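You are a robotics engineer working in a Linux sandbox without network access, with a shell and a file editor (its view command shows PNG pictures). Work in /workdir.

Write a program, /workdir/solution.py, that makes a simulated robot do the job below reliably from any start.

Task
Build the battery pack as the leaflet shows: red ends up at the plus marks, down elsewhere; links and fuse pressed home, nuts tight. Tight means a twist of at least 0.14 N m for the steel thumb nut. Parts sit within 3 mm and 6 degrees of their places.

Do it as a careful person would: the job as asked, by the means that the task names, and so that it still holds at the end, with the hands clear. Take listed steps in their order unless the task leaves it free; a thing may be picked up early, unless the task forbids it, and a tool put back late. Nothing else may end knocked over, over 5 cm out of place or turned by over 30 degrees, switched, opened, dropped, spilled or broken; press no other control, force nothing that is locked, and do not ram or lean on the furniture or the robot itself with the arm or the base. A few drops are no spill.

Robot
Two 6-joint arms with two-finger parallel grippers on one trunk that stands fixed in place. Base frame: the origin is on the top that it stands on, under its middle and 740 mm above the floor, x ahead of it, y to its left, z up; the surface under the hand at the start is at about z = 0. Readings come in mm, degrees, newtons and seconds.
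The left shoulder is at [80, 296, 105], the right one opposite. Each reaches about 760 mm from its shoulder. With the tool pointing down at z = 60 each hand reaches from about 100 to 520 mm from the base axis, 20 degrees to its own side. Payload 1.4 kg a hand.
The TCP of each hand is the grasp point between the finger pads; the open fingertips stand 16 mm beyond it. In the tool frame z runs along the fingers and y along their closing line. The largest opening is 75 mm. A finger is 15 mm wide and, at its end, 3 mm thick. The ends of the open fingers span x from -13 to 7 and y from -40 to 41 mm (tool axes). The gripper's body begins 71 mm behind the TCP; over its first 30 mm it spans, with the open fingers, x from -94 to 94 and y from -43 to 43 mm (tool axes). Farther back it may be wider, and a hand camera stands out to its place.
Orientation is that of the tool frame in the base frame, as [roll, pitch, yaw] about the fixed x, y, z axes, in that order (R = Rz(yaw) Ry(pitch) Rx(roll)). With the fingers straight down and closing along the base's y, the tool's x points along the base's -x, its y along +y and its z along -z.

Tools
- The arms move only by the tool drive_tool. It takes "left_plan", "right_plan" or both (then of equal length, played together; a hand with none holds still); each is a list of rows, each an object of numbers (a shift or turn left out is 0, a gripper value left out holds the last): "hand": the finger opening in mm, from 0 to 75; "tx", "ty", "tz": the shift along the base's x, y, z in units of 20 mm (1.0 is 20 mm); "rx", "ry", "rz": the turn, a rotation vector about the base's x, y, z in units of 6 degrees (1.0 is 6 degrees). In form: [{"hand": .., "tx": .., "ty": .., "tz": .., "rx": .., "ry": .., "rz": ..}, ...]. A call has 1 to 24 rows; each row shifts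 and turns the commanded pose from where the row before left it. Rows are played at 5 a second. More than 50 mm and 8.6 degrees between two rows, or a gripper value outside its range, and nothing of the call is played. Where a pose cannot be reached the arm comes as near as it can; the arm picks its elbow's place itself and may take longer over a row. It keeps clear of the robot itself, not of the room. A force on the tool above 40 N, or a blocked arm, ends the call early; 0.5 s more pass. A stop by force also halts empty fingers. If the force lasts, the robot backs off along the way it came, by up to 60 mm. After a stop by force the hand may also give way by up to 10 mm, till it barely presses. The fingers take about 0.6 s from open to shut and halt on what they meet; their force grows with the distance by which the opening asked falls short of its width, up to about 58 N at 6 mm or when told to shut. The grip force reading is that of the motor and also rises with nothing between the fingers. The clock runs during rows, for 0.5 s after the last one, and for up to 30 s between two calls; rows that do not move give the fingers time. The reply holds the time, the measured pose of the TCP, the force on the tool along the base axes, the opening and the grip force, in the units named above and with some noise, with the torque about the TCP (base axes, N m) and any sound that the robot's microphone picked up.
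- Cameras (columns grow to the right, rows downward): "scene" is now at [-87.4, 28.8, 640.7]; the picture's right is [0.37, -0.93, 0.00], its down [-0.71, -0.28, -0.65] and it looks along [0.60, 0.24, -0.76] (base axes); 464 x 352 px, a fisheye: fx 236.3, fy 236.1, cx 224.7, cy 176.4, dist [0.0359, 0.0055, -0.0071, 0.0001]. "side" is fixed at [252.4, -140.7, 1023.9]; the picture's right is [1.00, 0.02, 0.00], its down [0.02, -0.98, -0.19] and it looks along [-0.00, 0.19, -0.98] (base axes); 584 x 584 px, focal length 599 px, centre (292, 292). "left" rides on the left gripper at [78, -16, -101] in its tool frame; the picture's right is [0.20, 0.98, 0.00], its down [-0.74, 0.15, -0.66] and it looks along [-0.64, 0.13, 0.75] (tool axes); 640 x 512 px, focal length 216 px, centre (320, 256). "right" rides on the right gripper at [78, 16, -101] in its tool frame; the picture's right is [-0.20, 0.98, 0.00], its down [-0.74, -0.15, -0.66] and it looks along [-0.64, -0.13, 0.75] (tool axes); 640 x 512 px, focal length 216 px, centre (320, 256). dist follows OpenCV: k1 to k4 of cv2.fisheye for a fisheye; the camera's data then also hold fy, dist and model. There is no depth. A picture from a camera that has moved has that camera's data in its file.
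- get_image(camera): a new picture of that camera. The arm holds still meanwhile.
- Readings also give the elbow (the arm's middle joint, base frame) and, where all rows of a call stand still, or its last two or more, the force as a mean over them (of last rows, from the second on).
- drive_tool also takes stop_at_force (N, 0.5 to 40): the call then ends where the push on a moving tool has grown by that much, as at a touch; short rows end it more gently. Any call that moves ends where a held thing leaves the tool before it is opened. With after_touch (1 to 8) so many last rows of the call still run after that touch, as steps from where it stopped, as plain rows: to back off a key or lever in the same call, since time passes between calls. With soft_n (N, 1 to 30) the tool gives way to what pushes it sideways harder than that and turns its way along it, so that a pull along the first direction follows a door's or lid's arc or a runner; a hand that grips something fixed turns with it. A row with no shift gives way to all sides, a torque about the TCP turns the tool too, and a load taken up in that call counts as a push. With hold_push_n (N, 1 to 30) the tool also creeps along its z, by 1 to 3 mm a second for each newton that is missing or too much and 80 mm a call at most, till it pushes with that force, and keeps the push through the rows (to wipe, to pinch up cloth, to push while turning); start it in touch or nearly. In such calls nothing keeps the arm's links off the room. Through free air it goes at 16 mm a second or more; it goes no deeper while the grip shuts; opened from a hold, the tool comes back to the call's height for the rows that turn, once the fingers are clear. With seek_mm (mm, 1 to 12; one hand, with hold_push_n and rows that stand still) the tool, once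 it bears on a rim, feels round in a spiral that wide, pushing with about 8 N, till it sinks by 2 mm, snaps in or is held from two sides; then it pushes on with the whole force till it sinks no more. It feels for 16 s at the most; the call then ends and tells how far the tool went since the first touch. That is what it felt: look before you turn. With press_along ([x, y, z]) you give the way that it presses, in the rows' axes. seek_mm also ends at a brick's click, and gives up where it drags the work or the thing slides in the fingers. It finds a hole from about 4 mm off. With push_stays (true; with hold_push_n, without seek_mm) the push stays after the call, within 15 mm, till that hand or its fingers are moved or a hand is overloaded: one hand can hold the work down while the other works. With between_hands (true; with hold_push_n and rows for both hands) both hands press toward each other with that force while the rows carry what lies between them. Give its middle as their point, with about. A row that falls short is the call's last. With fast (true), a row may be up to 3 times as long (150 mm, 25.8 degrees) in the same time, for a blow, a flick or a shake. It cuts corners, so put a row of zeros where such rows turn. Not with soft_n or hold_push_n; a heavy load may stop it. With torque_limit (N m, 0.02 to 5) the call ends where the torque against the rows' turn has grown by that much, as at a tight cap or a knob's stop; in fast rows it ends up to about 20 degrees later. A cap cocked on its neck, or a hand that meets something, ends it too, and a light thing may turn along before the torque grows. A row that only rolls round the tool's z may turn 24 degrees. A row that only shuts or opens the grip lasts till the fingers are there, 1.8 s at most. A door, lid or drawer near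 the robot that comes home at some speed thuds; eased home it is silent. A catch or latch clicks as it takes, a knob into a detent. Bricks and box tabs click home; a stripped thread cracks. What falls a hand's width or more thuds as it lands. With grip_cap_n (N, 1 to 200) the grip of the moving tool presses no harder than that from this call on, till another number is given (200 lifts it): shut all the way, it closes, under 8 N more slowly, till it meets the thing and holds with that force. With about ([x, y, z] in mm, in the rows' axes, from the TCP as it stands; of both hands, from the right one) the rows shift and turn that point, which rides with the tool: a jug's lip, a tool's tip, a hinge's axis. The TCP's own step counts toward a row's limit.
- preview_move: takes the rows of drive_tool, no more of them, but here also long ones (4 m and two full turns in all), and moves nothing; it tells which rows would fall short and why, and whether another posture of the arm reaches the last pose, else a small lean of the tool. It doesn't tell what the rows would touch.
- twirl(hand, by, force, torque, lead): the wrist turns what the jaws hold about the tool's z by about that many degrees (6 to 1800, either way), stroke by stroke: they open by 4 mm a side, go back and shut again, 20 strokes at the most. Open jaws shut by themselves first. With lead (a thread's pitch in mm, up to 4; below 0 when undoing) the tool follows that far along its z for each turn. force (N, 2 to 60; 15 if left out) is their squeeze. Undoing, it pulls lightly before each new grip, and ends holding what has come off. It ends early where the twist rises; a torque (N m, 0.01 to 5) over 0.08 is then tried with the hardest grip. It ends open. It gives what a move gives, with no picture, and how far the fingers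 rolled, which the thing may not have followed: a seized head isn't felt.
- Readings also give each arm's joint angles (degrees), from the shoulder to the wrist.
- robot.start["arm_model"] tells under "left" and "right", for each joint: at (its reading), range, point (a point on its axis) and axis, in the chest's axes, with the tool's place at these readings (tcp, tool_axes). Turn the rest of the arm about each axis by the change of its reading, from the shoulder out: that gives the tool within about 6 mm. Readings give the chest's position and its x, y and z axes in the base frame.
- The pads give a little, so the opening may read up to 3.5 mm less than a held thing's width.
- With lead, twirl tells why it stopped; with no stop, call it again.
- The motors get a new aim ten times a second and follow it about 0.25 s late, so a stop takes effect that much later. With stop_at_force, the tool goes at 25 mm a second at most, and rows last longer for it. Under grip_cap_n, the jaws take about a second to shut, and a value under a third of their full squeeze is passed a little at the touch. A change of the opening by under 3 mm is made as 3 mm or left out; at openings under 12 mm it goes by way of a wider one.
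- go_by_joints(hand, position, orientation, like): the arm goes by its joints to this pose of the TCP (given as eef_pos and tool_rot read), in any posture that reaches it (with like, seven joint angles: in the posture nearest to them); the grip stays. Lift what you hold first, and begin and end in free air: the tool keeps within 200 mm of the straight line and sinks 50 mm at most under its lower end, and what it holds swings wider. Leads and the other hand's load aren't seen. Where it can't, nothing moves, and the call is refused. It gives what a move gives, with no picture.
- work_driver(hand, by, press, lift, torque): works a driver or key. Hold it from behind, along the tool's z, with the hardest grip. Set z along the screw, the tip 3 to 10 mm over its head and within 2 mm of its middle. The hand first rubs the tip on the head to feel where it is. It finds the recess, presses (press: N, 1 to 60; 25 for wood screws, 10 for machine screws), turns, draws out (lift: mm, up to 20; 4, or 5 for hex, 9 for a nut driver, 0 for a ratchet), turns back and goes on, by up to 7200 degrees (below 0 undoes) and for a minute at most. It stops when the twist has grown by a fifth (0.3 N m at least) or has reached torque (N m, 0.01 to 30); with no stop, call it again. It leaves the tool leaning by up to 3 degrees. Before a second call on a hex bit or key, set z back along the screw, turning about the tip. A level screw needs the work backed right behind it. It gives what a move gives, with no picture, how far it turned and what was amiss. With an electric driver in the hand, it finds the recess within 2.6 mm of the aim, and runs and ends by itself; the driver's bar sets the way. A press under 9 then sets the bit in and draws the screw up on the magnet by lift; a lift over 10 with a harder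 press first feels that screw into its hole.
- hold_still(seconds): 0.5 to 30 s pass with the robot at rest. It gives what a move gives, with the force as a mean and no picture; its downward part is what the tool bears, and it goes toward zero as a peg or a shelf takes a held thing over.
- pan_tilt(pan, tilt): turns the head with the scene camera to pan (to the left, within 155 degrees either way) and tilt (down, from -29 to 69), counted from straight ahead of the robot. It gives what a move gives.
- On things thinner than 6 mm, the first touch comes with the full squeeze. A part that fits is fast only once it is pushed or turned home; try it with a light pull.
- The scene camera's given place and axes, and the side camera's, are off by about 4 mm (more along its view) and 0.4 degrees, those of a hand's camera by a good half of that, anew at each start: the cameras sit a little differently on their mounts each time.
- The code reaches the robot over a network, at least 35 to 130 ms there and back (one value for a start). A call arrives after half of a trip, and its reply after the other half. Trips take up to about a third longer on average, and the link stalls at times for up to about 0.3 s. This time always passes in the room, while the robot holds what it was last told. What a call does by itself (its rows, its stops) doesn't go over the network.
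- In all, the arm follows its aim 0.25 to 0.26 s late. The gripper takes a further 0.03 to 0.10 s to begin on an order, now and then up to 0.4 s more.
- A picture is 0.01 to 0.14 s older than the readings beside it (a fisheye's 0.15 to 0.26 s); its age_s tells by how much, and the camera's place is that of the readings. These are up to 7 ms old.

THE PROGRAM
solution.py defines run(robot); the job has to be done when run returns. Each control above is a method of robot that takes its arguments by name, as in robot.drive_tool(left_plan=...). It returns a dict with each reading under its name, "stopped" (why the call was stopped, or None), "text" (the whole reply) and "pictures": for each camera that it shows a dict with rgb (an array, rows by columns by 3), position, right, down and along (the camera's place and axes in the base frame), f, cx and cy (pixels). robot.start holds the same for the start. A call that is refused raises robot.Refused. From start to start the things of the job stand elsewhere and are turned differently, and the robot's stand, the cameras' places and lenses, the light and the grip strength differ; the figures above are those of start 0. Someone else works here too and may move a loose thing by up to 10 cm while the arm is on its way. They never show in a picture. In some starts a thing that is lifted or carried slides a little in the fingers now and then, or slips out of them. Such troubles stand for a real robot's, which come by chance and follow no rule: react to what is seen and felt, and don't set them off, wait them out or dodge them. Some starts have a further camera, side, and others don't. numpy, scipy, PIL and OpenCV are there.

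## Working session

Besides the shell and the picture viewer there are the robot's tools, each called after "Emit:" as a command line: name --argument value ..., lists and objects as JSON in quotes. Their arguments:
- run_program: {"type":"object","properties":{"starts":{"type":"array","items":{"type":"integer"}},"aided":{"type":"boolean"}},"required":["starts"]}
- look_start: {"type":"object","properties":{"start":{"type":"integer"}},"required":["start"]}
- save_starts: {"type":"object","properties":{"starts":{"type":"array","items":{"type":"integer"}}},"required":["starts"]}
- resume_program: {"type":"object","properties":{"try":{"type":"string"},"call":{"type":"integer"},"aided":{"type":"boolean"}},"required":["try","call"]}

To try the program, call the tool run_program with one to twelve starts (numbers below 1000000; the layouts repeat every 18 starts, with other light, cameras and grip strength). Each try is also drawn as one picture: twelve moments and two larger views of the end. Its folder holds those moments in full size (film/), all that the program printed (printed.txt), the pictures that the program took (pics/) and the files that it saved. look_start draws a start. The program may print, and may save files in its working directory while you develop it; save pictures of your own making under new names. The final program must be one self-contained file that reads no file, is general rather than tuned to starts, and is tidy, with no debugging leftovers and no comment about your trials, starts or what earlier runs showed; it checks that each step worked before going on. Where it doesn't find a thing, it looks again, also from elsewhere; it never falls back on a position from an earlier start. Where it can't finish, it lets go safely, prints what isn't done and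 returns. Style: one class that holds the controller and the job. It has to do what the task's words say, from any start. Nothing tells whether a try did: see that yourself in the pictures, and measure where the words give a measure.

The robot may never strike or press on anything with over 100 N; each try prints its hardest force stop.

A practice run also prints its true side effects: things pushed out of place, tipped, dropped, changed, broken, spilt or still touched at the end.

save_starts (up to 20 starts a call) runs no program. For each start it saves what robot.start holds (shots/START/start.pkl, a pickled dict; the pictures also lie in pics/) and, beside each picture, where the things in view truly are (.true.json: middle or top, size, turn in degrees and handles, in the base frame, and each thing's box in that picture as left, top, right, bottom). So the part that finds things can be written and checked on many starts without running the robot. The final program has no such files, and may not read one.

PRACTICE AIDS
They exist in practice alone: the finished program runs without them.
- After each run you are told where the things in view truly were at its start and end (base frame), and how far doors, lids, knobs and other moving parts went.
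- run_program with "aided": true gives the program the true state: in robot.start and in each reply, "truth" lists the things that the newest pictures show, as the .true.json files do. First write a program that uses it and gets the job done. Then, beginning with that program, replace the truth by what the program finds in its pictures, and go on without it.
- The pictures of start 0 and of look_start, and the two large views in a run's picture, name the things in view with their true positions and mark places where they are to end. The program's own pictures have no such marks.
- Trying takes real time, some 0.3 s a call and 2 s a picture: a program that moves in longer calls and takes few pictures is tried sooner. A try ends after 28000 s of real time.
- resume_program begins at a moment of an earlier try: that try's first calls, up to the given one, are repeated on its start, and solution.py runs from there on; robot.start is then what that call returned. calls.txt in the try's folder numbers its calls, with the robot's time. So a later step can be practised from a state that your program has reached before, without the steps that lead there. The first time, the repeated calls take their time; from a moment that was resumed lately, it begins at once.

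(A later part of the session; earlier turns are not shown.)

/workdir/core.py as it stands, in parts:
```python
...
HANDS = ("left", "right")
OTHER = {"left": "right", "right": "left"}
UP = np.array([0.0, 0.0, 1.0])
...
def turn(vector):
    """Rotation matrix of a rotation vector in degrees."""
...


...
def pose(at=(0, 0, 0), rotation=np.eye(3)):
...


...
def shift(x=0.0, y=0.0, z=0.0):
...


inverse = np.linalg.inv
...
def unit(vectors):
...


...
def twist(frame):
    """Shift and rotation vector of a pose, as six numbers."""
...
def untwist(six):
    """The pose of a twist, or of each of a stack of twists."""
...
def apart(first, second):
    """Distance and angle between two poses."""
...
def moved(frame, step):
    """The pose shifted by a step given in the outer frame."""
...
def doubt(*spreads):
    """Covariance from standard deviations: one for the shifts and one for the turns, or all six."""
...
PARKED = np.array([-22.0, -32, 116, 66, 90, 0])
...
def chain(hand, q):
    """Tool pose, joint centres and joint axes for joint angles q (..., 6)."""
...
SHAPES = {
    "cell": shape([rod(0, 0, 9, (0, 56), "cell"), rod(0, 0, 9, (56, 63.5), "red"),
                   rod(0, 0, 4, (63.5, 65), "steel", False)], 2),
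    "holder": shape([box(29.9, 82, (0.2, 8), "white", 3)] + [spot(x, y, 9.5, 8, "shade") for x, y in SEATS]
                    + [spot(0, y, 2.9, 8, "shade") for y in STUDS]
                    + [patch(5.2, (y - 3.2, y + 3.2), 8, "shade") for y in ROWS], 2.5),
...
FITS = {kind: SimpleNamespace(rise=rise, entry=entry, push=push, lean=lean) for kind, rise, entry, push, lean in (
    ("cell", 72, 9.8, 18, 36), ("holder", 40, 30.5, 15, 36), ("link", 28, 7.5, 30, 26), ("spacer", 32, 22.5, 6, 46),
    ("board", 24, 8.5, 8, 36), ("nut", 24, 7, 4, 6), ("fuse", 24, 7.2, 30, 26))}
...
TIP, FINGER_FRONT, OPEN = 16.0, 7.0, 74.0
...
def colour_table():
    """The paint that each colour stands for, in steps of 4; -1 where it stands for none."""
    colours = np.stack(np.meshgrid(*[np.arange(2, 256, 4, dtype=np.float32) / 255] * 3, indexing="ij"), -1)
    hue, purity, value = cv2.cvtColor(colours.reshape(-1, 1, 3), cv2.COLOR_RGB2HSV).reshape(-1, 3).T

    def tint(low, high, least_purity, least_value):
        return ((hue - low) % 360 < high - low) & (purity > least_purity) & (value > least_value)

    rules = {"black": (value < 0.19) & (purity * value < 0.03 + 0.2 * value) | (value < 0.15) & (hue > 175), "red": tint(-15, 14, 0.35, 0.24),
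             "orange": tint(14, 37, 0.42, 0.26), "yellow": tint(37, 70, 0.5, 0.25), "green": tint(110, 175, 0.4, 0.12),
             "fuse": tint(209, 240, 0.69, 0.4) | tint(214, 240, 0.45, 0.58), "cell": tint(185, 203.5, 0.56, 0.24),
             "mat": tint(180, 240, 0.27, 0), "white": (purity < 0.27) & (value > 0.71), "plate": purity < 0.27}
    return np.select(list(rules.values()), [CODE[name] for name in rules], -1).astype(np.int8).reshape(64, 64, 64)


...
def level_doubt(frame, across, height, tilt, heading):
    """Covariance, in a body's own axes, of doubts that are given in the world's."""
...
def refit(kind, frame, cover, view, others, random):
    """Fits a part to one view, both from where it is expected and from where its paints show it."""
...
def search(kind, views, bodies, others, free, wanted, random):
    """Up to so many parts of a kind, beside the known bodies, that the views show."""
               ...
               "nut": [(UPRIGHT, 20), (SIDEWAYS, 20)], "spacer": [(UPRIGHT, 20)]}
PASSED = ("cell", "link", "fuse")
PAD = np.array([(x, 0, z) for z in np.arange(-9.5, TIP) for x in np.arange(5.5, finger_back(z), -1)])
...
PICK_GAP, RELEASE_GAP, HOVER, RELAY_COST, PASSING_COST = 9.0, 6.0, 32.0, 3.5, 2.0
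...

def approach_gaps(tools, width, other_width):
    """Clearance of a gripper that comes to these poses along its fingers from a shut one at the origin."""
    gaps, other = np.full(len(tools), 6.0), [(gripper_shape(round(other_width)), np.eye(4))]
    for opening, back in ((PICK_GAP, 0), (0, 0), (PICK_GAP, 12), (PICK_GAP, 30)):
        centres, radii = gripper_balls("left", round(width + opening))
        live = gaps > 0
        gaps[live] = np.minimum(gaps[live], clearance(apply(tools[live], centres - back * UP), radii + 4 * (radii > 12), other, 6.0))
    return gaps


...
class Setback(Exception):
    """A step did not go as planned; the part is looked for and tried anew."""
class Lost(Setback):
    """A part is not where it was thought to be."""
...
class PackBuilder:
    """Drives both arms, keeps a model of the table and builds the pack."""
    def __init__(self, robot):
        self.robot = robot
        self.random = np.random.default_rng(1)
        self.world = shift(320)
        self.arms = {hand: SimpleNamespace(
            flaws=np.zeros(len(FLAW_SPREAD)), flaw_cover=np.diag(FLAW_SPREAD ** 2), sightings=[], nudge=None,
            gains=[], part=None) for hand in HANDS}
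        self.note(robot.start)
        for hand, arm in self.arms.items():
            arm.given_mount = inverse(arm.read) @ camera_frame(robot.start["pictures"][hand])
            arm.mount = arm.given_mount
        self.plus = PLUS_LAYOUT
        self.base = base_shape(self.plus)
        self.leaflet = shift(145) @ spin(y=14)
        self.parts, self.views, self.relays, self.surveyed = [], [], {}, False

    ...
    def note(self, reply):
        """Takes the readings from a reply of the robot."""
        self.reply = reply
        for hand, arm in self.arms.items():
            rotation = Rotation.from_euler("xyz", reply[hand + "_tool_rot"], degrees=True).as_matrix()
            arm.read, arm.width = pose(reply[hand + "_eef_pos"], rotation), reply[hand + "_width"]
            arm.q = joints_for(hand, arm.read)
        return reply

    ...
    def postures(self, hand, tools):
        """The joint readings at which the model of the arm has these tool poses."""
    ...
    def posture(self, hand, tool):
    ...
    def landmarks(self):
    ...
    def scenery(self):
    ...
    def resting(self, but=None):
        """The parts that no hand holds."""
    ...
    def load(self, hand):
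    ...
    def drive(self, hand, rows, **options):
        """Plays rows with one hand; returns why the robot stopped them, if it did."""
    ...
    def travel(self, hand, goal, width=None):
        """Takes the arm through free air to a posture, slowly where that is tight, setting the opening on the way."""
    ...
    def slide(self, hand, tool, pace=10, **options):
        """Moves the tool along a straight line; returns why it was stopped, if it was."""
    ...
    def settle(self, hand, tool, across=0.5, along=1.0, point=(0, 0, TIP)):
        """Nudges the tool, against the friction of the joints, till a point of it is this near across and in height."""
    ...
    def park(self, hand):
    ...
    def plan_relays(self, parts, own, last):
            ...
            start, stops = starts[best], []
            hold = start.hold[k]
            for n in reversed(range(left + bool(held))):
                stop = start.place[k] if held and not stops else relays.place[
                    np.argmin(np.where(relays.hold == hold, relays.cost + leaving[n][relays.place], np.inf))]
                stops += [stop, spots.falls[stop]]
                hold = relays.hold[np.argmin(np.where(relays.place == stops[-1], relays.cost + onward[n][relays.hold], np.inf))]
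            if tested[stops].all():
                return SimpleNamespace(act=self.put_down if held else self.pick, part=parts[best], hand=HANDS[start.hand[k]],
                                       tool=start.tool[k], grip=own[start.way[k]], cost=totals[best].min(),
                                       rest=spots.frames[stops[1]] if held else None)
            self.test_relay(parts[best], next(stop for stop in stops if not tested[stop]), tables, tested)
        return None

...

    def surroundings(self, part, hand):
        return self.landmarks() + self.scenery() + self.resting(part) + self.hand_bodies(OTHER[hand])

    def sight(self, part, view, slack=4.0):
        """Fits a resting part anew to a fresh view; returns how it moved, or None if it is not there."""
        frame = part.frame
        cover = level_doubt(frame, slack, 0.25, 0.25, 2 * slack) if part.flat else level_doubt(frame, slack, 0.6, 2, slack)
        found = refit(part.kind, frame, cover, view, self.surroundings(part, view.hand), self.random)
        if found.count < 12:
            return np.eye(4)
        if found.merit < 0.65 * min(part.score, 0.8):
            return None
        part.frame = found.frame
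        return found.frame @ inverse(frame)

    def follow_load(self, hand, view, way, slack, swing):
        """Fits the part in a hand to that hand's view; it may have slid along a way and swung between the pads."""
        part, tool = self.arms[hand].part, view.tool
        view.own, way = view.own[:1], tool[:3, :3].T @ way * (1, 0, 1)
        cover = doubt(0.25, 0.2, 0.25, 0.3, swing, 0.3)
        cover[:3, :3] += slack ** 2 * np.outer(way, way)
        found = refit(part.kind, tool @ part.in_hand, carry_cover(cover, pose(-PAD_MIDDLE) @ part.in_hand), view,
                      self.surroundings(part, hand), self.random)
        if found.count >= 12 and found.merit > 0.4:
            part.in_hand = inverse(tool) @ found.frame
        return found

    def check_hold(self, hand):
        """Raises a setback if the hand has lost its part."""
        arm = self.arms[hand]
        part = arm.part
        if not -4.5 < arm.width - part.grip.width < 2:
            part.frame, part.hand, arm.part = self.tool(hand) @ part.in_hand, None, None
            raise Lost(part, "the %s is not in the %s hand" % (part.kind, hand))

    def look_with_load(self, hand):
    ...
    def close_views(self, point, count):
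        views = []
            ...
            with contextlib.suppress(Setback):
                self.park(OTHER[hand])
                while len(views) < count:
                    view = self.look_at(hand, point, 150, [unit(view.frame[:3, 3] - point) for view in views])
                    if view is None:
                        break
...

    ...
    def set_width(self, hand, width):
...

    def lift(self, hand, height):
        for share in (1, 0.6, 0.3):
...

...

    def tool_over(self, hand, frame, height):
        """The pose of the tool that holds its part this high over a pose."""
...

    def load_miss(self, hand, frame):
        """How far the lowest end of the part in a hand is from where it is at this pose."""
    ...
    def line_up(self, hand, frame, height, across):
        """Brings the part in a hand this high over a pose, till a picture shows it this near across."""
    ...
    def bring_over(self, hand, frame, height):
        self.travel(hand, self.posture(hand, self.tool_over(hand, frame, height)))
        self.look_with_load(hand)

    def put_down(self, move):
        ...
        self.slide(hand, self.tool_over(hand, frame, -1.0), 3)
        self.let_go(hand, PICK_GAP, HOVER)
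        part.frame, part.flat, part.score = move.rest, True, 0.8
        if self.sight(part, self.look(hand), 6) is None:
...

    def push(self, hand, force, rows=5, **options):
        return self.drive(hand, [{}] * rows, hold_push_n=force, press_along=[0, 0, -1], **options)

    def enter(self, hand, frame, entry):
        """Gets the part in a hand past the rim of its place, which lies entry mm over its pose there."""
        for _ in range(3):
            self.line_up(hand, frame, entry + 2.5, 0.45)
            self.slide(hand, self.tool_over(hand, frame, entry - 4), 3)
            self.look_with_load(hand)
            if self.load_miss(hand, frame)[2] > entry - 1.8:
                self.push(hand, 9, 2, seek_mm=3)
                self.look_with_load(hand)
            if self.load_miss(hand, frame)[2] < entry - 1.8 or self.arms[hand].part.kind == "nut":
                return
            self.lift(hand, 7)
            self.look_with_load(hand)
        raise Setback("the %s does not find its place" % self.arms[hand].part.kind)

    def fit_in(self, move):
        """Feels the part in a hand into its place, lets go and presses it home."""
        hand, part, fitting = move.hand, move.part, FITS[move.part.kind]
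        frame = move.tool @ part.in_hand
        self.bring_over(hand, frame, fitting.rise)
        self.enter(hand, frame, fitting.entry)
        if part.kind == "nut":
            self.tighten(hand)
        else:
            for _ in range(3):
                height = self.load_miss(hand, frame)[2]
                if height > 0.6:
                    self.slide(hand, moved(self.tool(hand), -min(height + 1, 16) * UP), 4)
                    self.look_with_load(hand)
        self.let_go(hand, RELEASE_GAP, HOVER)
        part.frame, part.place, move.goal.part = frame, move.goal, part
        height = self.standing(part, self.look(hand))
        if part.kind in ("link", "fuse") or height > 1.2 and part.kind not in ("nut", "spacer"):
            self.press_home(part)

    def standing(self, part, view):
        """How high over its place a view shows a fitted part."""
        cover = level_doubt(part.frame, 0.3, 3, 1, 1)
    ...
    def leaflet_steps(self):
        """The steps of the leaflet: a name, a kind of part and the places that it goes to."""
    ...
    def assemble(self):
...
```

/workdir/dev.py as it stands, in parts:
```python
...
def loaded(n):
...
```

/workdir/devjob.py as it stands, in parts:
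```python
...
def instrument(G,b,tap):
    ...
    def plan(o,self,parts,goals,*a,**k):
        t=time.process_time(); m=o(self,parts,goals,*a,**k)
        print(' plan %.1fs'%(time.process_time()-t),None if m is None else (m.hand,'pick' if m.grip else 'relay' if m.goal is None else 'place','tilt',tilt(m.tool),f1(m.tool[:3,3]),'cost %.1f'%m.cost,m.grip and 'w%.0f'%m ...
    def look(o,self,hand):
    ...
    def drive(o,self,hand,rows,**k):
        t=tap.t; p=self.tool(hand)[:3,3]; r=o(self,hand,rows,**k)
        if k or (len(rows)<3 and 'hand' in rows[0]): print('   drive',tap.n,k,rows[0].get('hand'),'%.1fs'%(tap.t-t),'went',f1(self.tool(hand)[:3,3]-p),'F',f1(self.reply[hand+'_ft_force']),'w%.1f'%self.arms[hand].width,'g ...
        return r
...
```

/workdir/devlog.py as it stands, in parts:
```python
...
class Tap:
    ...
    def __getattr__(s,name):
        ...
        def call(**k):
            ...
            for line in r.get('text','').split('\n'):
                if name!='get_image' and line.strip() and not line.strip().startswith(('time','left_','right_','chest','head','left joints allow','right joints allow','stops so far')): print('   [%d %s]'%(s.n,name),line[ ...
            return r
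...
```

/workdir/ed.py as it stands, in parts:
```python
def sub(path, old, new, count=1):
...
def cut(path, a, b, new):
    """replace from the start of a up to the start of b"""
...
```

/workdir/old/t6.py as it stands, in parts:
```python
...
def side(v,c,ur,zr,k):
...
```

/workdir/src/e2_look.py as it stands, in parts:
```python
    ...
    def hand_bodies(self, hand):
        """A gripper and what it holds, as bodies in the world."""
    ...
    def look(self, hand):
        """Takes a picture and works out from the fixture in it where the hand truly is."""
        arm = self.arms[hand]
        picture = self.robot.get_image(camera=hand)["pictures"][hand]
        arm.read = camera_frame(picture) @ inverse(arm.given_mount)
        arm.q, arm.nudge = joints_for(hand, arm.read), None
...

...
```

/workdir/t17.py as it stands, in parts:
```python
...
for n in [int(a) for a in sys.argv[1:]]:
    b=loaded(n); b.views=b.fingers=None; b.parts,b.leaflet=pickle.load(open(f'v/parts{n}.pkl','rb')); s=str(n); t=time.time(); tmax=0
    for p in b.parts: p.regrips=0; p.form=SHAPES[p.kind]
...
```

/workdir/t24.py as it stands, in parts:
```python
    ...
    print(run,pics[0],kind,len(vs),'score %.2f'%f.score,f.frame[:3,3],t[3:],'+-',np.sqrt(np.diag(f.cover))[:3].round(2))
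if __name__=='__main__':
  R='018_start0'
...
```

```bash
cd /workdir && cat > /tmp/e.py <<'EOF'
from ed import *
cut('e4_handle.py','    def surroundings','    def follow_load','''    def surroundings(self, part, hand):
        return self.landmarks() + self.scenery() + self.resting(part) + self.hand_bodies(OTHER[hand])[:1]

    def sight(self, part, view, slack=4.0):
        """Fits a part anew to a fresh view of an empty hand; returns how it moved, or None if it is not there."""
        frame = part.frame
        cover = (doubt(0.8, 0.7) if part.hand else level_doubt(frame, slack, 0.25, 0.25, 2 * slack) if part.flat
                 else level_doubt(frame, slack, 0.6, 2, slack))
        found = refit(part.kind, frame, cover, view, self.surroundings(part, view.hand), self.random)
        if found.count >= 12 and found.merit > 0.35:
            part.frame = found.frame
        elif found.count >= 30 and not part.hand:
            return None
        return part.frame @ inverse(frame)

''')
cut('e4_handle.py','    def lift(','    def tool_over','''    def withdraw(self, hand, distance, way=UP):
        """Moves the tool straight away, as much of this distance as the arm reaches."""
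        for share in (1, 0.6, 0.3):
            with contextlib.suppress(Setback):
                return self.slide(hand, moved(self.tool(hand), share * distance * way), 14)

    def close_in(self, hand, part, grip, planned, way):
        """Comes at a part from this side, aiming by the hand's camera, and shuts; returns its pose in the tool."""
        tool = planned
        self.travel(hand, self.posture(hand, moved(tool, HOVER * way)), min(OPEN, grip.width + PICK_GAP))
        try:
            for distance in (14, 0, 0):
                change = self.sight(part, self.look(hand))
                if change is None:
                    raise Lost(part, "the %s is not where it was" % part.kind)
                tool = change @ tool
                if np.any(np.greater(apart(tool, planned), (7, 12))):
                    raise Setback("the %s lies a little elsewhere" % part.kind)
                if distance:
                    self.settle(hand, moved(tool, HOVER * way), 2.0, 5.0 if way is UP else 2.0)
                if self.settle(hand, moved(tool, distance * way), *((1.2, 3.0 if way is UP else 1.2) if distance else (0.7, 0.7))):
                    raise Setback("the way to the %s is blocked" % part.kind)
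            self.set_width(hand, 0)
            if not holds(self.arms[hand].width, grip):
                self.set_width(hand, grip.width + PICK_GAP)
                raise Lost(part, "the %s hand missed the %s" % (hand, part.kind))
        except Setback:
            self.withdraw(hand, HOVER - np.dot(self.tool(hand)[:3, 3] - tool[:3, 3], way), way)
            raise
        return untwist(twist(inverse(self.tool(hand)) @ tool) * (1, 0, 1, 0, 1, 0)) @ inverse(grip.tool)

    def pick(self, move):
        hand, part = move.hand, move.part
        self.park(OTHER[hand])
        part.in_hand = self.close_in(hand, part, move.grip, move.tool, UP)
        self.arms[hand].part, part.hand, part.grip = part, hand, move.grip
        self.follow_load(hand, self.look(hand), np.cross(move.tool[:3, 1], UP), 1.0, 0.7)
        self.withdraw(hand, HOVER)
        self.look_with_load(hand)

    def hand_over(self, move):
        """Holds a part out in the air for the other hand, which takes it from another side."""
        giver, taker, part = move.hand, OTHER[move.hand], move.part
        self.travel(giver, self.posture(giver, move.tool))
        self.look_with_load(giver)
        part.frame, part.regrips = self.tool(giver) @ part.in_hand, part.regrips + 1
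        tool = part.frame @ move.taking
        part.in_hand = self.close_in(taker, part, move.grip, tool, -tool[:3, 2])
        self.set_width(giver, part.grip.width + PICK_GAP)
        self.arms[giver].part, self.arms[taker].part, part.hand, part.grip = None, part, taker, move.grip
        self.withdraw(giver, HOVER, -self.tool(giver)[:3, 2])
        self.park(giver)
        self.look_with_load(taker)

    def let_go(self, hand, gap):
        arm = self.arms[hand]
        part = arm.part
        part.frame, part.hand, arm.part = self.tool(hand) @ part.in_hand, None, None
        self.set_width(hand, part.grip.width + gap)
        self.withdraw(hand, HOVER)

''')
sub('e4_handle.py','if not -4.5 < arm.width - part.grip.width < 2:','if not holds(arm.width, part.grip):')
sub('d_grips.py','def approach_gaps','''def holds(width, grip):
    """Whether shut fingers that read this opening have a part between them in this grip."""
    return max(1.5, grip.width - 4.5) < width < grip.width + 2


def approach_gaps''')
sub('e4_handle.py','''        self.let_go(hand, PICK_GAP, HOVER)
        part.frame, part.flat, part.score = move.rest, True, 0.8''','''        self.let_go(hand, PICK_GAP)
        part.frame, part.flat, part.regrips = move.rest, True, part.regrips + 1''')
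sub('e4_handle.py','''        self.travel(hand, self.posture(hand, self.tool_over(hand, frame, height)))
''','''        self.park(OTHER[hand])
        self.travel(hand, self.posture(hand, self.tool_over(hand, frame, height)))
''')
cut('e4_handle.py','    def push(',None,'''    def push(self, hand, force, rows=5, **options):
        """Pushes straight down with this force."""
        tool = self.tool(hand)
        ends = chain(hand, self.postures(hand, np.array([tool, moved(tool, -5 * UP)])))[0][:, :3, 3]
        return self.drive(hand, [{}] * rows, hold_push_n=force, press_along=unit(ends[1] - ends[0]).tolist(), **options)

    def sink(self, hand, frame, height):
        """Lowers the part in a hand toward this height over its place; returns the height that it has then."""
        self.slide(hand, self.tool_over(hand, frame, height), 3)
        self.look_with_load(hand)
        return self.load_miss(hand, frame)[2]

    def enter(self, hand, frame, entry):
        """Gets the part in a hand past the rim of its place, which it meets entry mm over its pose there."""
        self.line_up(hand, frame, entry + 2.5, 0.4)
        if self.sink(hand, frame, entry - 4.5) > entry - 1.8:
            self.push(hand, 8, 2, seek_mm=2.5)
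            self.look_with_load(hand)
        return self.load_miss(hand, frame)[2] < entry - 1.8

    def press_home(self, hand, frame):
        """Takes the part in a hand from inside its rim down to its place; returns whether it got there."""
        kind, height = self.arms[hand].part.kind, self.load_miss(hand, frame)[2]
        while height > 6:
            aim, height = max(height - 11, 2), self.sink(hand, frame, max(height - 11, 2))
            if height > aim + 3:
                break
        for force in (0.7, 1):
            if not self.snaps:
                self.push(hand, force * FITS[kind].push, 8)
                self.look_with_load(hand)
                if kind not in LATCHED and self.load_miss(hand, frame)[2] < 1.2:
                    return True
        return self.snaps > 0

    def fit_in(self, move):
        """Feels the part in a hand into its place, presses or turns it home and lets go."""
        hand, part, fitting = move.hand, move.part, FITS[move.part.kind]
        frame = move.tool @ part.in_hand
        self.bring_over(hand, frame, fitting.rise)
        for _ in range(3):
            self.snaps = 0
            if self.enter(hand, frame, fitting.entry) and (part.kind == "nut" or self.press_home(hand, frame)):
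                break
            self.withdraw(hand, fitting.entry + 5 - self.load_miss(hand, frame)[2])
            self.look_with_load(hand)
        else:
            self.withdraw(hand, fitting.rise - fitting.entry)
            raise Setback("the %s does not go into its place" % part.kind)
        if part.kind == "nut":
            self.tighten(hand)
        self.let_go(hand, RELEASE_GAP)
        part.frame, part.place, move.goal.part = frame, move.goal, part
        self.standing(part, self.look(hand))

    def standing(self, part, view):
        """How high over its place a view shows a fitted part."""
        cover = level_doubt(part.frame, 0.3, 3, 1, 1)
        found = refit(part.kind, part.frame, cover, view, self.surroundings(part, view.hand), self.random)
        return found.frame[2, 3] - part.frame[2, 3]

    def tighten(self, hand):
        for _ in range(4):
            reply = self.note(self.robot.twirl(hand=hand, by=1800, force=20, torque=0.2, lead=0.8))
            print(reply["text"], reply["stopped"])
            self.look(hand)
            if "room" not in reply["text"] and reply["stopped"]:
                break
''')
sub('d_grips.py','PASSED = ("cell", "link", "fuse")','PASSED, LATCHED = ("cell", "link", "fuse"), ("link", "fuse")')
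sub('e1_motion.py','''        self.reply = reply
''','''        self.reply, self.snaps = reply, self.snaps + ("heard: snap" in reply["text"])
''')
sub('e1_motion.py','''        self.world = shift(320)
''','''        self.world, self.snaps = shift(320), 0
''')
sub('e2_look.py','''        picture = self.robot.get_image(camera=hand)["pictures"][hand]
''','''        reply = self.robot.get_image(camera=hand)
        picture, self.snaps = reply["pictures"][hand], self.snaps + ("heard: snap" in reply["text"])
''')
sub('c_vision.py','tint(214, 240, 0.45, 0.58),','tint(214, 240, 0.45, 0.58) | tint(215, 245, 0.72, 0.12),')
sub('devjob.py',"""'pick' if m.grip else 'relay' if m.goal is None else 'place','tilt',tilt(m.tool),f1(m.tool[:3,3]),'cost %.1f'%m.cost,m.grip and 'w%.0f'%m.grip.width))""","""m.act.__name__,'tilt',tilt(m.tool),f1(m.tool[:3,3]),'cost %.1f'%m.cost,hasattr(m,'grip') and 'w%.0f'%m.grip.width))""")
sub('devjob.py',"print('   drive',tap.n,k,","print('   drive',tap.n,{a:b for a,b in k.items() if a!='press_along'},")
sub('devlog.py',"if name!='get_image' and line.strip()","if (name!='get_image' or 'heard' in line) and line.strip()")
EOF
PYTHONPATH=. python /tmp/e.py; python build.py all; grep -h "heard" runs/018_start*/out.txt | sed 's/\[[0-9]* /[/' | sort | uniq -c; python -m pyflakes core.py 2>&1 | head; python - <<'EOF'
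import pickle
print(pickle.load(open('/workdir/shots/0/start.pkl','rb'))['text'][:100])
EOF
grep -n "self.lift" src/*
```

```text
      4    [drive_tool] heard: snap
python3.13: No module named pyflakes
time: 0.0
left_eef_pos: [388.8, 219.2, 131.8]
left_tool_rot: [-179.7, 0.3, 179.8]
left_ft_force: [-0
```

```bash
cd /workdir && cat > dry.py <<'EOF'
"""dry run without physics/pictures: checks control flow, plans and routes. python dry.py n.."""
from dev import *
import core,sys
class Dry:
    def __init__(s,b): s.b=b; s.T={h:b.arms[h].read.copy() for h in HANDS}; s.w={h:75. for h in HANDS}; s.t=0; s.grip=0; s.frame=None; s.calls=0
    def reply(s,text='',stopped=None):
        r=dict(text=text,stopped=stopped,time=s.t); s.calls+=1
        for h in HANDS: r.update({h+'_eef_pos':s.T[h][:3,3].tolist(),h+'_tool_rot':Rotation.from_matrix(s.T[h][:3,:3]).as_euler('xyz',degrees=True).tolist(),h+'_width':s.w[h],h+'_ft_force':[0,0,0],h+'_torque':[0,0,0],h+'_finger_force':0})
        return r
    def drive_tool(s,left_plan=None,right_plan=None,**k):
        text=''
        for h,plan in zip(HANDS,(left_plan,right_plan)):
            if not plan: continue
            assert 1<=len(plan)<=24
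            for r in plan:
                d=np.array([r.get(a,0) for a in('tx','ty','tz','rx','ry','rz')])*np.repeat([20,6],3); assert np.linalg.norm(d[:3])<=50 and np.linalg.norm(d[3:])<=8.6
                s.T[h]=pose(s.T[h][:3,3]+d[:3],turn(d[3:])@s.T[h][:3,:3]); s.t+=.2
                if 'hand' in r: assert 0<=r['hand']<=75; s.w[h]=r['hand'] or s.grip-1
            if 'hold_push_n' in k and 'seek_mm' not in k and s.b.arms[h].part:
                s.T[h][:3,3]+=np.array(k['press_along'])*s.b.load_miss(h,s.frame)[2]; text='heard: snap'*(s.b.arms[h].part.kind in LATCHED)
        s.t+=.6; return s.reply(text)
    def twirl(s,**k): return s.reply('','tight')
def look(self,hand):
    t=self.tool(hand); self.robot.t+=.3; return SimpleNamespace(hand=hand,tool=t,own=self.hand_bodies(hand),frame=t@self.arms[hand].mount,sure=True)
PackBuilder.look=look
core.refit=lambda kind,frame,*a: SimpleNamespace(frame=frame,count=50,merit=.9,score=.9,cover=doubt(.1,.1))
_ci=PackBuilder.close_in; _fi=PackBuilder.fit_in
def close_in(self,hand,part,grip,*a): self.robot.grip=grip.width; return _ci(self,hand,part,grip,*a)
def fit_in(self,m): self.robot.frame=m.goal.frame; return _fi(self,m)
PackBuilder.close_in=close_in; PackBuilder.fit_in=fit_in
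class Skip(Exception): pass
def find_again(self,part): raise Skip()
PackBuilder.find_again=find_again
if __name__=='__main__':
  for n in map(int,sys.argv[1:]):
    b=loaded(n); b.views=b.fingers=None; b.parts,b.leaflet=pickle.load(open(f'v/parts{n}.pkl','rb')); b.robot=Dry(b); t=time.time()
    for p in b.parts: p.regrips=0; p.form=SHAPES[p.kind]
    for h in HANDS: b.arms[h].nudge=None; b.robot.T[h]=chain(h,PARKED)[0]
    b.note(b.robot.reply()); stages=b.leaflet_steps()
    for st in stages:
        b.stages=[st]
        if os.environ.get('K') and st.kind not in os.environ['K']:
            for g,p in zip(st.goals,[p for p in b.parts if p.kind==st.kind and p.place is None]): p.frame=g.frame; p.place=g; g.part=p
            continue
        try: b.assemble()
        except Skip:
            for g in st.goals:
                if g.part is None:
                    p=next(p for p in b.parts if p.kind==st.kind and p.place is None); p.frame=g.frame; p.place=g; g.part=p; p.hand=None
            for h in HANDS: b.arms[h].part=None
    print(n,'sim %.0f calls %d cpu %.0f'%(b.robot.t,b.robot.calls,time.time()-t))
EOF
python dry.py 0 & python dry.py 5; wait
```

```text
the left hand does not reach there
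the left hand does not reach there
 tight
 tight
0 sim 715 calls 329 cpu 24
 tight
 tight
5 sim 824 calls 357 cpu 28
```

Emit:
run_program --starts '[0,5,14]'

```text
start 0: the program ran to its end; ended at 4024 s after 3752 calls; force stops 0; side effects: pack fuse is still touched; picture: runs/020_start0/film.png
truly, at the start (base frame, mm): light blue lithium cell middle [248.0, 354.0, 9.0], turned 0.0 degrees; light blue lithium cell middle [297.0, 353.0, 9.0], turned 0.0 degrees; light blue lithium cell middle [205.0, 243.0, 33.0], turned 61.0 degrees; light blue lithium cell middle [243.0, 194.0, 43.0], turned -179.0 degrees; light blue lithium cell middle [452.0, 193.0, 43.0], turned 124.0 degrees; light blue lithium cell middle [402.0, 182.0, 43.0], turned 166.0 degrees; light blue lithium cell middle [469.0, 86.0, 33.0], turned 169.0 degrees; light blue lithium cell middle [404.0, 223.0, 43.0], turned -90.0 degrees; white cell holder middle [253.0, 40.0, 22.0], turned -90.0 degrees; black spacer middle [472.0, -139.0, 7.0], turned 28.0 degrees; black spacer middle [454.0, -166.0, 17.0], turned -126.0 degrees; protection board middle [426.0, -39.0, 23.0], turned 93.0 degrees; orange link middle [320.0, -187.0, 17.0], turned 177.0 degrees; orange link middle [365.0, -279.0, 7.0], turned 170.0 degrees; orange link middle [78.0, -96.0, 7.0], turned -86.0 degrees; orange link middle [126.0, -213.0, 7.0], turned 177.0 degrees
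truly, at the end (base frame, mm): light blue lithium cell middle [364.0, 27.0, 50.0], turned 169.0 degrees; light blue lithium cell middle [328.0, -2.0, 50.0], turned -158.0 degrees; light blue lithium cell middle [328.0, 55.0, 50.0], turned -13.0 degrees; light blue lithium cell middle [364.0, 83.0, 50.0], turned 104.0 degrees; light blue lithium cell middle [364.0, 55.0, 50.0], turned 95.0 degrees; light blue lithium cell middle [328.0, 26.0, 50.0], turned 136.0 degrees; light blue lithium cell middle [364.0, -1.0, 50.0], turned 144.0 degrees; light blue lithium cell middle [328.0, 82.0, 50.0], turned -104.0 degrees; white cell holder middle [346.0, 41.0, 78.0], turned -90.0 degrees; black spacer middle [475.0, -19.0, 6.0], turned 71.0 degrees; black spacer middle [455.0, -166.0, 17.0], turned -126.0 degrees; protection board middle [347.0, 39.0, 99.0], turned -90.0 degrees; orange link middle [346.0, 55.0, 84.0], turned -88.0 degrees; orange link middle [345.0, 83.0, 84.0], turned -89.0 degrees; orange link middle [78.0, -96.0, 7.0], turned -86.0 degrees; orange link middle [126.0, -213.0, 7.0], turned 177.0 degrees
calls 3752 pics 1224 sim 4024 cpu 368 wait 8959

start 5: the program ran to its end; ended at 1651 s after 1085 calls; force stops 1, the hardest at 40 N; side effects: none; picture: runs/020_start5/film.png
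truly, at the start (base frame, mm): light blue lithium cell middle [238.0, 202.0, 43.0], turned 165.0 degrees; light blue lithium cell middle [185.0, 241.0, 43.0], turned -123.0 degrees; light blue lithium cell middle [151.0, 290.0, 33.0], turned 13.0 degrees; light blue lithium cell middle [374.0, 376.0, 33.0], turned -177.0 degrees; light blue lithium cell middle [283.0, 201.0, 43.0], turned -141.0 degrees; light blue lithium cell middle [429.0, 291.0, 33.0], turned -80.0 degrees; light blue lithium cell middle [359.0, 203.0, 43.0], turned -174.0 degrees; light blue lithium cell middle [416.0, 211.0, 33.0], turned 120.0 degrees; white cell holder middle [203.0, 90.0, 22.0], turned -90.0 degrees; black spacer middle [380.0, -38.0, 17.0], turned 179.0 degrees; black spacer middle [380.0, -121.0, 17.0], turned 62.0 degrees; protection board middle [375.0, 90.0, 25.0], turned -90.0 degrees; orange link middle [352.0, -252.0, 7.0], turned -10.0 degrees; orange link middle [68.0, -86.0, 7.0], turned -114.0 degrees; orange link middle [185.0, -73.0, 17.0], turned -69.0 degrees; orange link middle [246.0, -200.0, 9.0], turned -105.0 degrees
truly, at the end (base frame, mm): light blue lithium cell middle [276.0, 131.0, 50.0], turned 118.0 degrees; light blue lithium cell middle [276.0, 103.0, 50.0], turned -105.0 degrees; light blue lithium cell middle [312.0, 131.0, 50.0], turned 63.0 degrees; light blue lithium cell middle [277.0, 47.0, 50.0], turned -153.0 degrees; light blue lithium cell middle [312.0, 103.0, 50.0], turned 169.0 degrees; light blue lithium cell middle [312.0, 75.0, 50.0], turned 108.0 degrees; light blue lithium cell middle [276.0, 75.0, 50.0], turned 140.0 degrees; light blue lithium cell middle [313.0, 47.0, 50.0], turned 84.0 degrees; white cell holder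 middle [294.0, 89.0, 78.0], turned -90.0 degrees; black spacer middle [294.0, 161.0, 89.0], turned -166.0 degrees; black spacer middle [296.0, 17.0, 89.0], turned 68.0 degrees; protection board middle [294.0, 89.0, 103.0], turned -89.0 degrees; orange link middle [294.0, 103.0, 84.0], turned 90.0 degrees; orange link middle [294.0, 75.0, 84.0], turned 90.0 degrees; orange link middle [294.0, 131.0, 84.0], turned -89.0 degrees; orange link middle [294.0, 47.0, 85.0], turned -89.0 degrees
calls 1085 pics 337 sim 1650 cpu 128 wait 2944

start 14: the program ran to its end; ended at 3622 s after 2893 calls; force stops 0; side effects: none; picture: runs/020_start14/film.png
truly, at the start (base frame, mm): light blue lithium cell middle [220.0, 320.0, 43.0], turned 168.0 degrees; light blue lithium cell middle [349.0, 455.0, 9.0], turned -180.0 degrees; light blue lithium cell middle [443.0, 383.0, 43.0], turned -177.0 degrees; light blue lithium cell middle [370.0, 266.0, 43.0], turned 68.0 degrees; light blue lithium cell middle [478.0, 94.0, 33.0], turned 79.0 degrees; light blue lithium cell middle [470.0, 230.0, 33.0], turned 28.0 degrees; light blue lithium cell middle [487.0, 278.0, 15.0], turned 97.0 degrees; white cell holder middle [253.0, 140.0, 22.0], turned -90.0 degrees; black spacer middle [340.0, -23.0, 17.0], turned 127.0 degrees; black spacer middle [333.0, 284.0, 17.0], turned 0.0 degrees; protection board middle [425.0, 140.0, 25.0], turned -90.0 degrees; orange link middle [158.0, 40.0, 7.0], turned -144.0 degrees; orange link middle [393.0, -116.0, 17.0], turned 84.0 degrees; orange link middle [206.0, -62.0, 14.0], turned -180.0 degrees; orange link middle [92.0, -95.0, 7.0], turned 179.0 degrees; steel thumb nut middle [420.0, 3.0, 17.0], turned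 167.0 degrees
truly, at the end (base frame, mm): light blue lithium cell middle [329.0, 182.0, 50.0], turned 76.0 degrees; light blue lithium cell middle [364.0, 126.0, 50.0], turned 77.0 degrees; light blue lithium cell middle [363.0, 97.0, 50.0], turned -11.0 degrees; light blue lithium cell middle [328.0, 126.0, 50.0], turned 34.0 degrees; light blue lithium cell middle [328.0, 154.0, 50.0], turned -96.0 degrees; light blue lithium cell middle [365.0, 153.0, 50.0], turned 17.0 degrees; light blue lithium cell middle [365.0, 182.0, 50.0], turned -130.0 degrees; white cell holder middle [346.0, 140.0, 78.0], turned -91.0 degrees; black spacer middle [347.0, 213.0, 89.0], turned 117.0 degrees; black spacer middle [345.0, 69.0, 89.0], turned 44.0 degrees; protection board middle [346.0, 141.0, 103.0], turned -91.0 degrees; orange link middle [347.0, 154.0, 84.0], turned -91.0 degrees; orange link middle [347.0, 182.0, 85.0], turned -91.0 degrees; orange link middle [346.0, 126.0, 84.0], turned -92.0 degrees; orange link middle [159.0, 353.0, 7.0], turned -67.0 degrees; steel thumb nut middle [292.0, 291.0, 20.0], turned 46.0 degrees
  r = _umath_linalg.det(a, signature=signature)
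CRASH ~~^^^^^^^^^^^^^^^^^^^^^^^^
    raise LinAlgError("SVD did not converge")
numpy.linalg.LinAlgError: SVD did not converge

calls 2893 pics 756 sim 3622 cpu 267 wait 7497
```

```bash
cd /workdir; cat > sm.py <<'EOF'
"""one-line-per-move summary: python sm.py run [from to]"""
import sys,re
run=sys.argv[1]; a,b=(int(x) for x in sys.argv[2:4]) if len(sys.argv)>2 else (0,10**9)
out=[];cur=None;last=None
for l in open(f'/workdir/runs/{run}/out.txt'):
    if l.startswith('== call'):
        p=l.split(); cur=int(p[2]); 
        if a<=cur<b: out.append(('\n' if (p[4],p[5])!=last else ' | ')+(p[4]+p[5]+': ')*((p[4],p[5])!=last)+p[2]); last=(p[4],p[5])
        continue
    if cur is None or not a<=cur<b: continue
    if l.startswith(' plan'):
        m=re.search(r"\('(.).*?', '(\w+)', 'tilt', (-?\d+)",l); out.append(' NONE' if not m else ' %s%s%s'%(m[1].upper(),{'pick':'p','hand_over':'x','put_down':'v','fit_in':'>'}.get(m[2],m[2]),m[3]))
    elif 'heard' in l: out.append(' *'+l.split('heard:')[1].strip()[:12])
    elif 'seek_mm' in l: out.append(' s')
    elif 'UNSURE' in l: out.append('?')
    elif l.startswith(' detect'): out.append(' {'+l.split(' ',4)[-1].strip()[:60]+'}')
    elif l[0] not in ' \n' and not re.match(r'(left|right|time|chest|head|fingers|strokes|stops)',l): out.append(' !'+l.strip().replace('the ','')[:48])
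print(''.join(out))
EOF
python sm.py 020_start5; python sm.py 020_start0 | cut -c1-1100; python sm.py 020_start14 | cut -c1-900
```

```text
cell4: 51 Lp10 | 71 L>10
cell3: 87 Lp10 | 102 L>10
cell2: 116 Lp10 | 131 L>10
cell1: 167 Lp20 | 177 L>20
cell4: 206 Lp-10 | 216 Lx84 !right hand does not reach there | 219 Lx88 | 233 R>35
cell3: 273 Rp35 | 286 Rx-65 | 304 L>10
cell2: 321 Rp40 | 341 Rx-49 | 368 L>21 s
cell1: 403 Lp35 | 414 Lx-66 | 432 R>20 s
holder1: 464 Lp10 | 477 L>10
link4: 503 Rp0 !link is not where it was {0s} {2s li[-135 -301 10]0.67} | 534 Rp0 | 544 Rx97? | 560 L>19 s *snap
link3: 585 Rp45 | 607 Rx57 | 627 L>7 s *snap
link2: 645 Rp-10 | 659 Rx66 | 677 L>0 *snap s
link1: 697 Rp-20 | 709 Rx45 | 730 L>10 s *snap
spacer2: 749 Rp17 | 765 R>20
spacer1: 792 Lp20 | 805 L>20
board1: 834 Lp10 | 857 L>10
nut2: 873 Lp-10 | 889 Lv-10 | 899 Lp0 | 912 L>0 !stopped: arm has no room for strokes arm has no  !stopped: arm has no room for strokes arm has no  !stopped: arm has no room for strokes arm has no  !stopped: arm has no room for strokes arm has no 
nut1: 947 Lp20 | 963 Lv20 | 971 Lp0 | 988 L>0 s !stopped: arm has no room for strokes arm has no  !stopped: arm has no room for strokes arm has no  !stopped: grip shut on nothing grip shut on nothi
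fuse1: 1014 Rp40????? | 1028 Rx61 | 1046 L>11 s *snap s

cell4: 51 Lp10 | 70 L>10
cell3: 91 Lp20 | 107 L>20
cell2: 139 Lp20 | 153 L>20
cell1: 167 Lp20 | 188 L>20
cell4: 205 Lp0 | 220 Lx-45 | 243 R>20
cell3: 264 Rp20 | 280 Rx95 | 299 L>27
cell2: 321 Rp35 | 335 Rx-66 | 352 L>9
cell1: 371 Lp0?? | 389 Lx-48 | 411 R>19
holder1: 436 Lp10 !holder lies a little elsewhere | 443 Lp10 | 455 L>10
link4: 473 Rp20? | 494 Rx59 | 512 L>9 s *snap
link3: 540 Rp20 | 554 Rx52 | 573 L>9 *snap s
link2: 586 Rp10 !right hand did not get through: None | 589 Rp10 !right hand did not get through: None | 591 Rp10 !right hand did not get through: None | 593 Rp10 !right hand did not get through: None | 595 Rp10 !right hand did not get through: None | 597 Rp10 !right hand did not get through: None | 599 Rp10 !right hand did not get through: None | 601 Rp10 !right hand did not get through: None | 603 Rp10 !right hand did not get through: None | 605 Rp10 !right hand did not get through: None | 607 Rp10 !right hand did not get through: None | 609 Rp10 !right hand did not get through: None | 611 Rp10 !right hand did not get through: None | 613 Rp10 !right hand did not get through: None | 615 Rp10 !right hand did not get through: None | 617 Rp10 !right hand did not get through: None | 619 Rp10 !right hand did not get through: None | 621 Rp10 !right hand did not get through: None | 623 Rp10 !right hand did not get through: None | 625 Rp10 !right hand did not get through: None | 627 Rp10 !right hand did not get through: None | 629 Rp10 !right hand did not get through: None | 631 Rp10 !right
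spacer2: 671 Rp-10 | 683 R>-9 !spacer does not go into its place | 755 R>-7 !spacer does not go into its place | 827 R>-7 !spacer does not go into its place | 917 R>-7 !spacer does not go into its place | 965 R>-7 !spacer does not go into its place | 1030 R>-7 !spacer does not go into its place | 1098 R>-7 s !spacer does not go into its place | 1172 R>-7 !spacer does not go into its place | 1260 R>-7 !spacer does not go into its place | 1338 R>-7 !spacer does not go into its place | 1408 R>-7 !spacer does not go into its place | 1476 R>-7 !spacer does not go into its place | 1543 R>-7 !spacer does not go into its place | 1601 R>-7 !spacer does not go into its place | 1669 R>-6 !spacer does not go into its place | 1732 R>-6 !spacer does not go into its place | 1783 R>-6 !spacer does not go into its place | 1869 R>-6 !spacer does not go into its place | 1934 R>-6 !spacer does not go into its place | 1996 R>-7 !spacer does not go into its place | 2051 R>-7 !spacer does not go into its place | 2125 R>-7 !spacer does not go into its place | 2184 R>-7 !spacer does not go into its place
board1: 2258 Rp14 | 2271 Rv10 | 2280 Lp20 | 2297 L>20
nut2: 2321 Rp10 !right hand missed nut {1s nu[80 -240 10]0.73} | 2345 Rp10 | 2359 Rv10 | 2367 Lp0 | 2387 L>0 !stopped: arm has no room for strokes arm has no  !stopped: arm has no room for strokes arm has no  !stopped: arm has no room for strokes arm has no  !stopped: arm has no room for strokes arm has no 
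nut1: 2413 Lp-19 | 2425 Lv50 | 2433 Rp0 | 2446 R>0 s s s !nut does not go into its place | 2505 R>-3 s s s !nut does not go into its place | 2574 R>-3 s s s !nut does not go into its place | 2638 R>-4 s s s !nut does not go into its place | 2683 R>-5 s s s !nut does not go into its place | 2741 R>-6 s s s !nut does not go into its place | 2820 Rv-7??? | 2829 Rp0?? !right hand missed nut {1s}? {8s} {11s} | 2910? {10s nu[-67 -332 10]0.68} | 2957 Rp0 | 2972 Rv0 | 2981 Lp50 | 2996 Lv-40 | 3005 Rp0 | 3021 R>0 !stopped: arm has no room for strokes arm has no  !stopped: arm has no room for strokes arm has no  !stopped: grip shut on nothing grip shut on nothi
fuse1: 3041 Rp0 | 3058 Rx-37 | 3074 L>20??? !fuse does not go into its place | 3147 L>12?? s? !fuse does not go into its place | 3227 L>14??? !fuse does not go into its place | 3307 L>15??? !fuse does not go into its place | 3378 L>16??? !fuse does not go into its place | 3444 L>15??? !fuse does not go into its place | 3524 L>11??? !fuse does not go into its place | 3586 L>12??? !fuse does not go into its place | 3648 L>13??? !fuse does not go into its place | 3697 L>14??? !fuse does not go into its place

cell4: 52 Lp10 | 65 L>10
cell3: 94 Lp20 | 112 L>20
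cell2: 133 Lp10 | 152 L>10
cell1: 185 Lp-10 | 198 L>-11
cell4: 221 Lp0????? | 238 Lx-48 | 256 R>20
cell3: 290 Rp35 | 310 Rx-76 | 326 L>9
cell2: 357 Lp0 | 373 Lx-55 | 390 R>35
cell1: 404 Lp18 | 420 Lv9 | 430 Rp0 | 447 Rx51 | 472 L>8
holder1: 507 Lp10 | 518 L>10
link4: 552 Rp10 | 573 Rx-47 | 592 L>11 *snap s
link3: 604 Rp10????? | 616 Rx-43 | 639 L>12?? s !link does not go into its place | 705 L>9??? !link does not go into its place | 767 L>15??? !link does not go into its place | 849 L>16??? !link does not go into its place | 915 L>16 s?? !link does not go into its place | 968 L>17?? s? !link does not go into its place | 1055 L>16 s s? !link does not go into its place | 1130 L>18? s?? !link does not go into its place | 1174 L>18 s s !link does not go into its place | 1254 L>18 s s s !link does not go into its place | 1327 L>20 s s s !link does not go into its place | 1404 L>20 s s s !link does not go into its place | 1468 L>21 s s s !link does not go into its place | 1528 L>21 s s s !link does not go into its place | 1585 L>22 s s s !link does not go into its place | 1633 NONE !no way to handle link {0s} *thud? {5s li[-33 192 30]0.66} | 1662 Lp10 !link lies a little elsewhere | 1665 Lp10 | 
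link2: 1826 Rp18 !link lies a little elsewhere | 1831 Rp16 | 1847 Rx-36 | 1873 L>9 s *snap
link1: 1899 Lp0 !left hand missed link {1s li[-186 213 6]0.70} | 1940 Lp0 !left hand missed link {3s li[-187 213 6]0.69} | 1983 Lp0 !left hand missed link {1s li[-187 213 6]0.73} | 2026 Lp0 !left hand missed link {1s li[-187 213 6]0.76} | 2069 Lp0 !left hand missed link {1s li[-186 213 6]0.72} | 2112 Lp0 !left hand missed link {1s li[-186 213 6]0.74} | 2155 Lp0 !left hand missed link {1s li[-187 214 5]0.75t} | 2198 Lp-3 !left hand missed link {1s li[-186 213 6]0.80} | 2243 Lp0 !left hand missed link {1s li[-187 213 6]0.74} | 2286 Lp0 !left hand missed link {2s li[-187 213 6]0.73} | 2329 Lp0 !left hand missed link {1s li[-187 213 6]0.78} | 2372 Lp0 !left hand missed link {1s li[-186 213 6]0.74} | 2415 Lp0 !left hand missed link {1s li[-186 213 6]0.76t} | 2458 Lp0 !left hand missed link {1s li[-187 213 6]0.81} | 2503 Lp0 !left hand missed link {1s li[-187 213 6]0.71} | 2546 Lp0 !left hand 
spacer2: 2589 Lp10 | 2608 L>12
spacer1: 2639 Lp20 | 2650 L>20
board1: 2667 Lp10 | 2686 L>10
nut2: 2705 Lp0 | 2720 L>0 s s s !nut does not go into its place | 2787 Lv1??? | 2796 Lp0??? | 2813 L>0 *thud !nut is not in left hand {3s} {2s nu[-49 146 24]0.71} | 2842 Lp0 | 2862 L>0 !stopped: arm has no room for strokes arm has no  !stopped: grip shut on nothing grip shut on nothi
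nut1: 2888 Rp40 !Traceback (most recent call last): !numpy.linalg.LinAlgError: SVD did not converge
```

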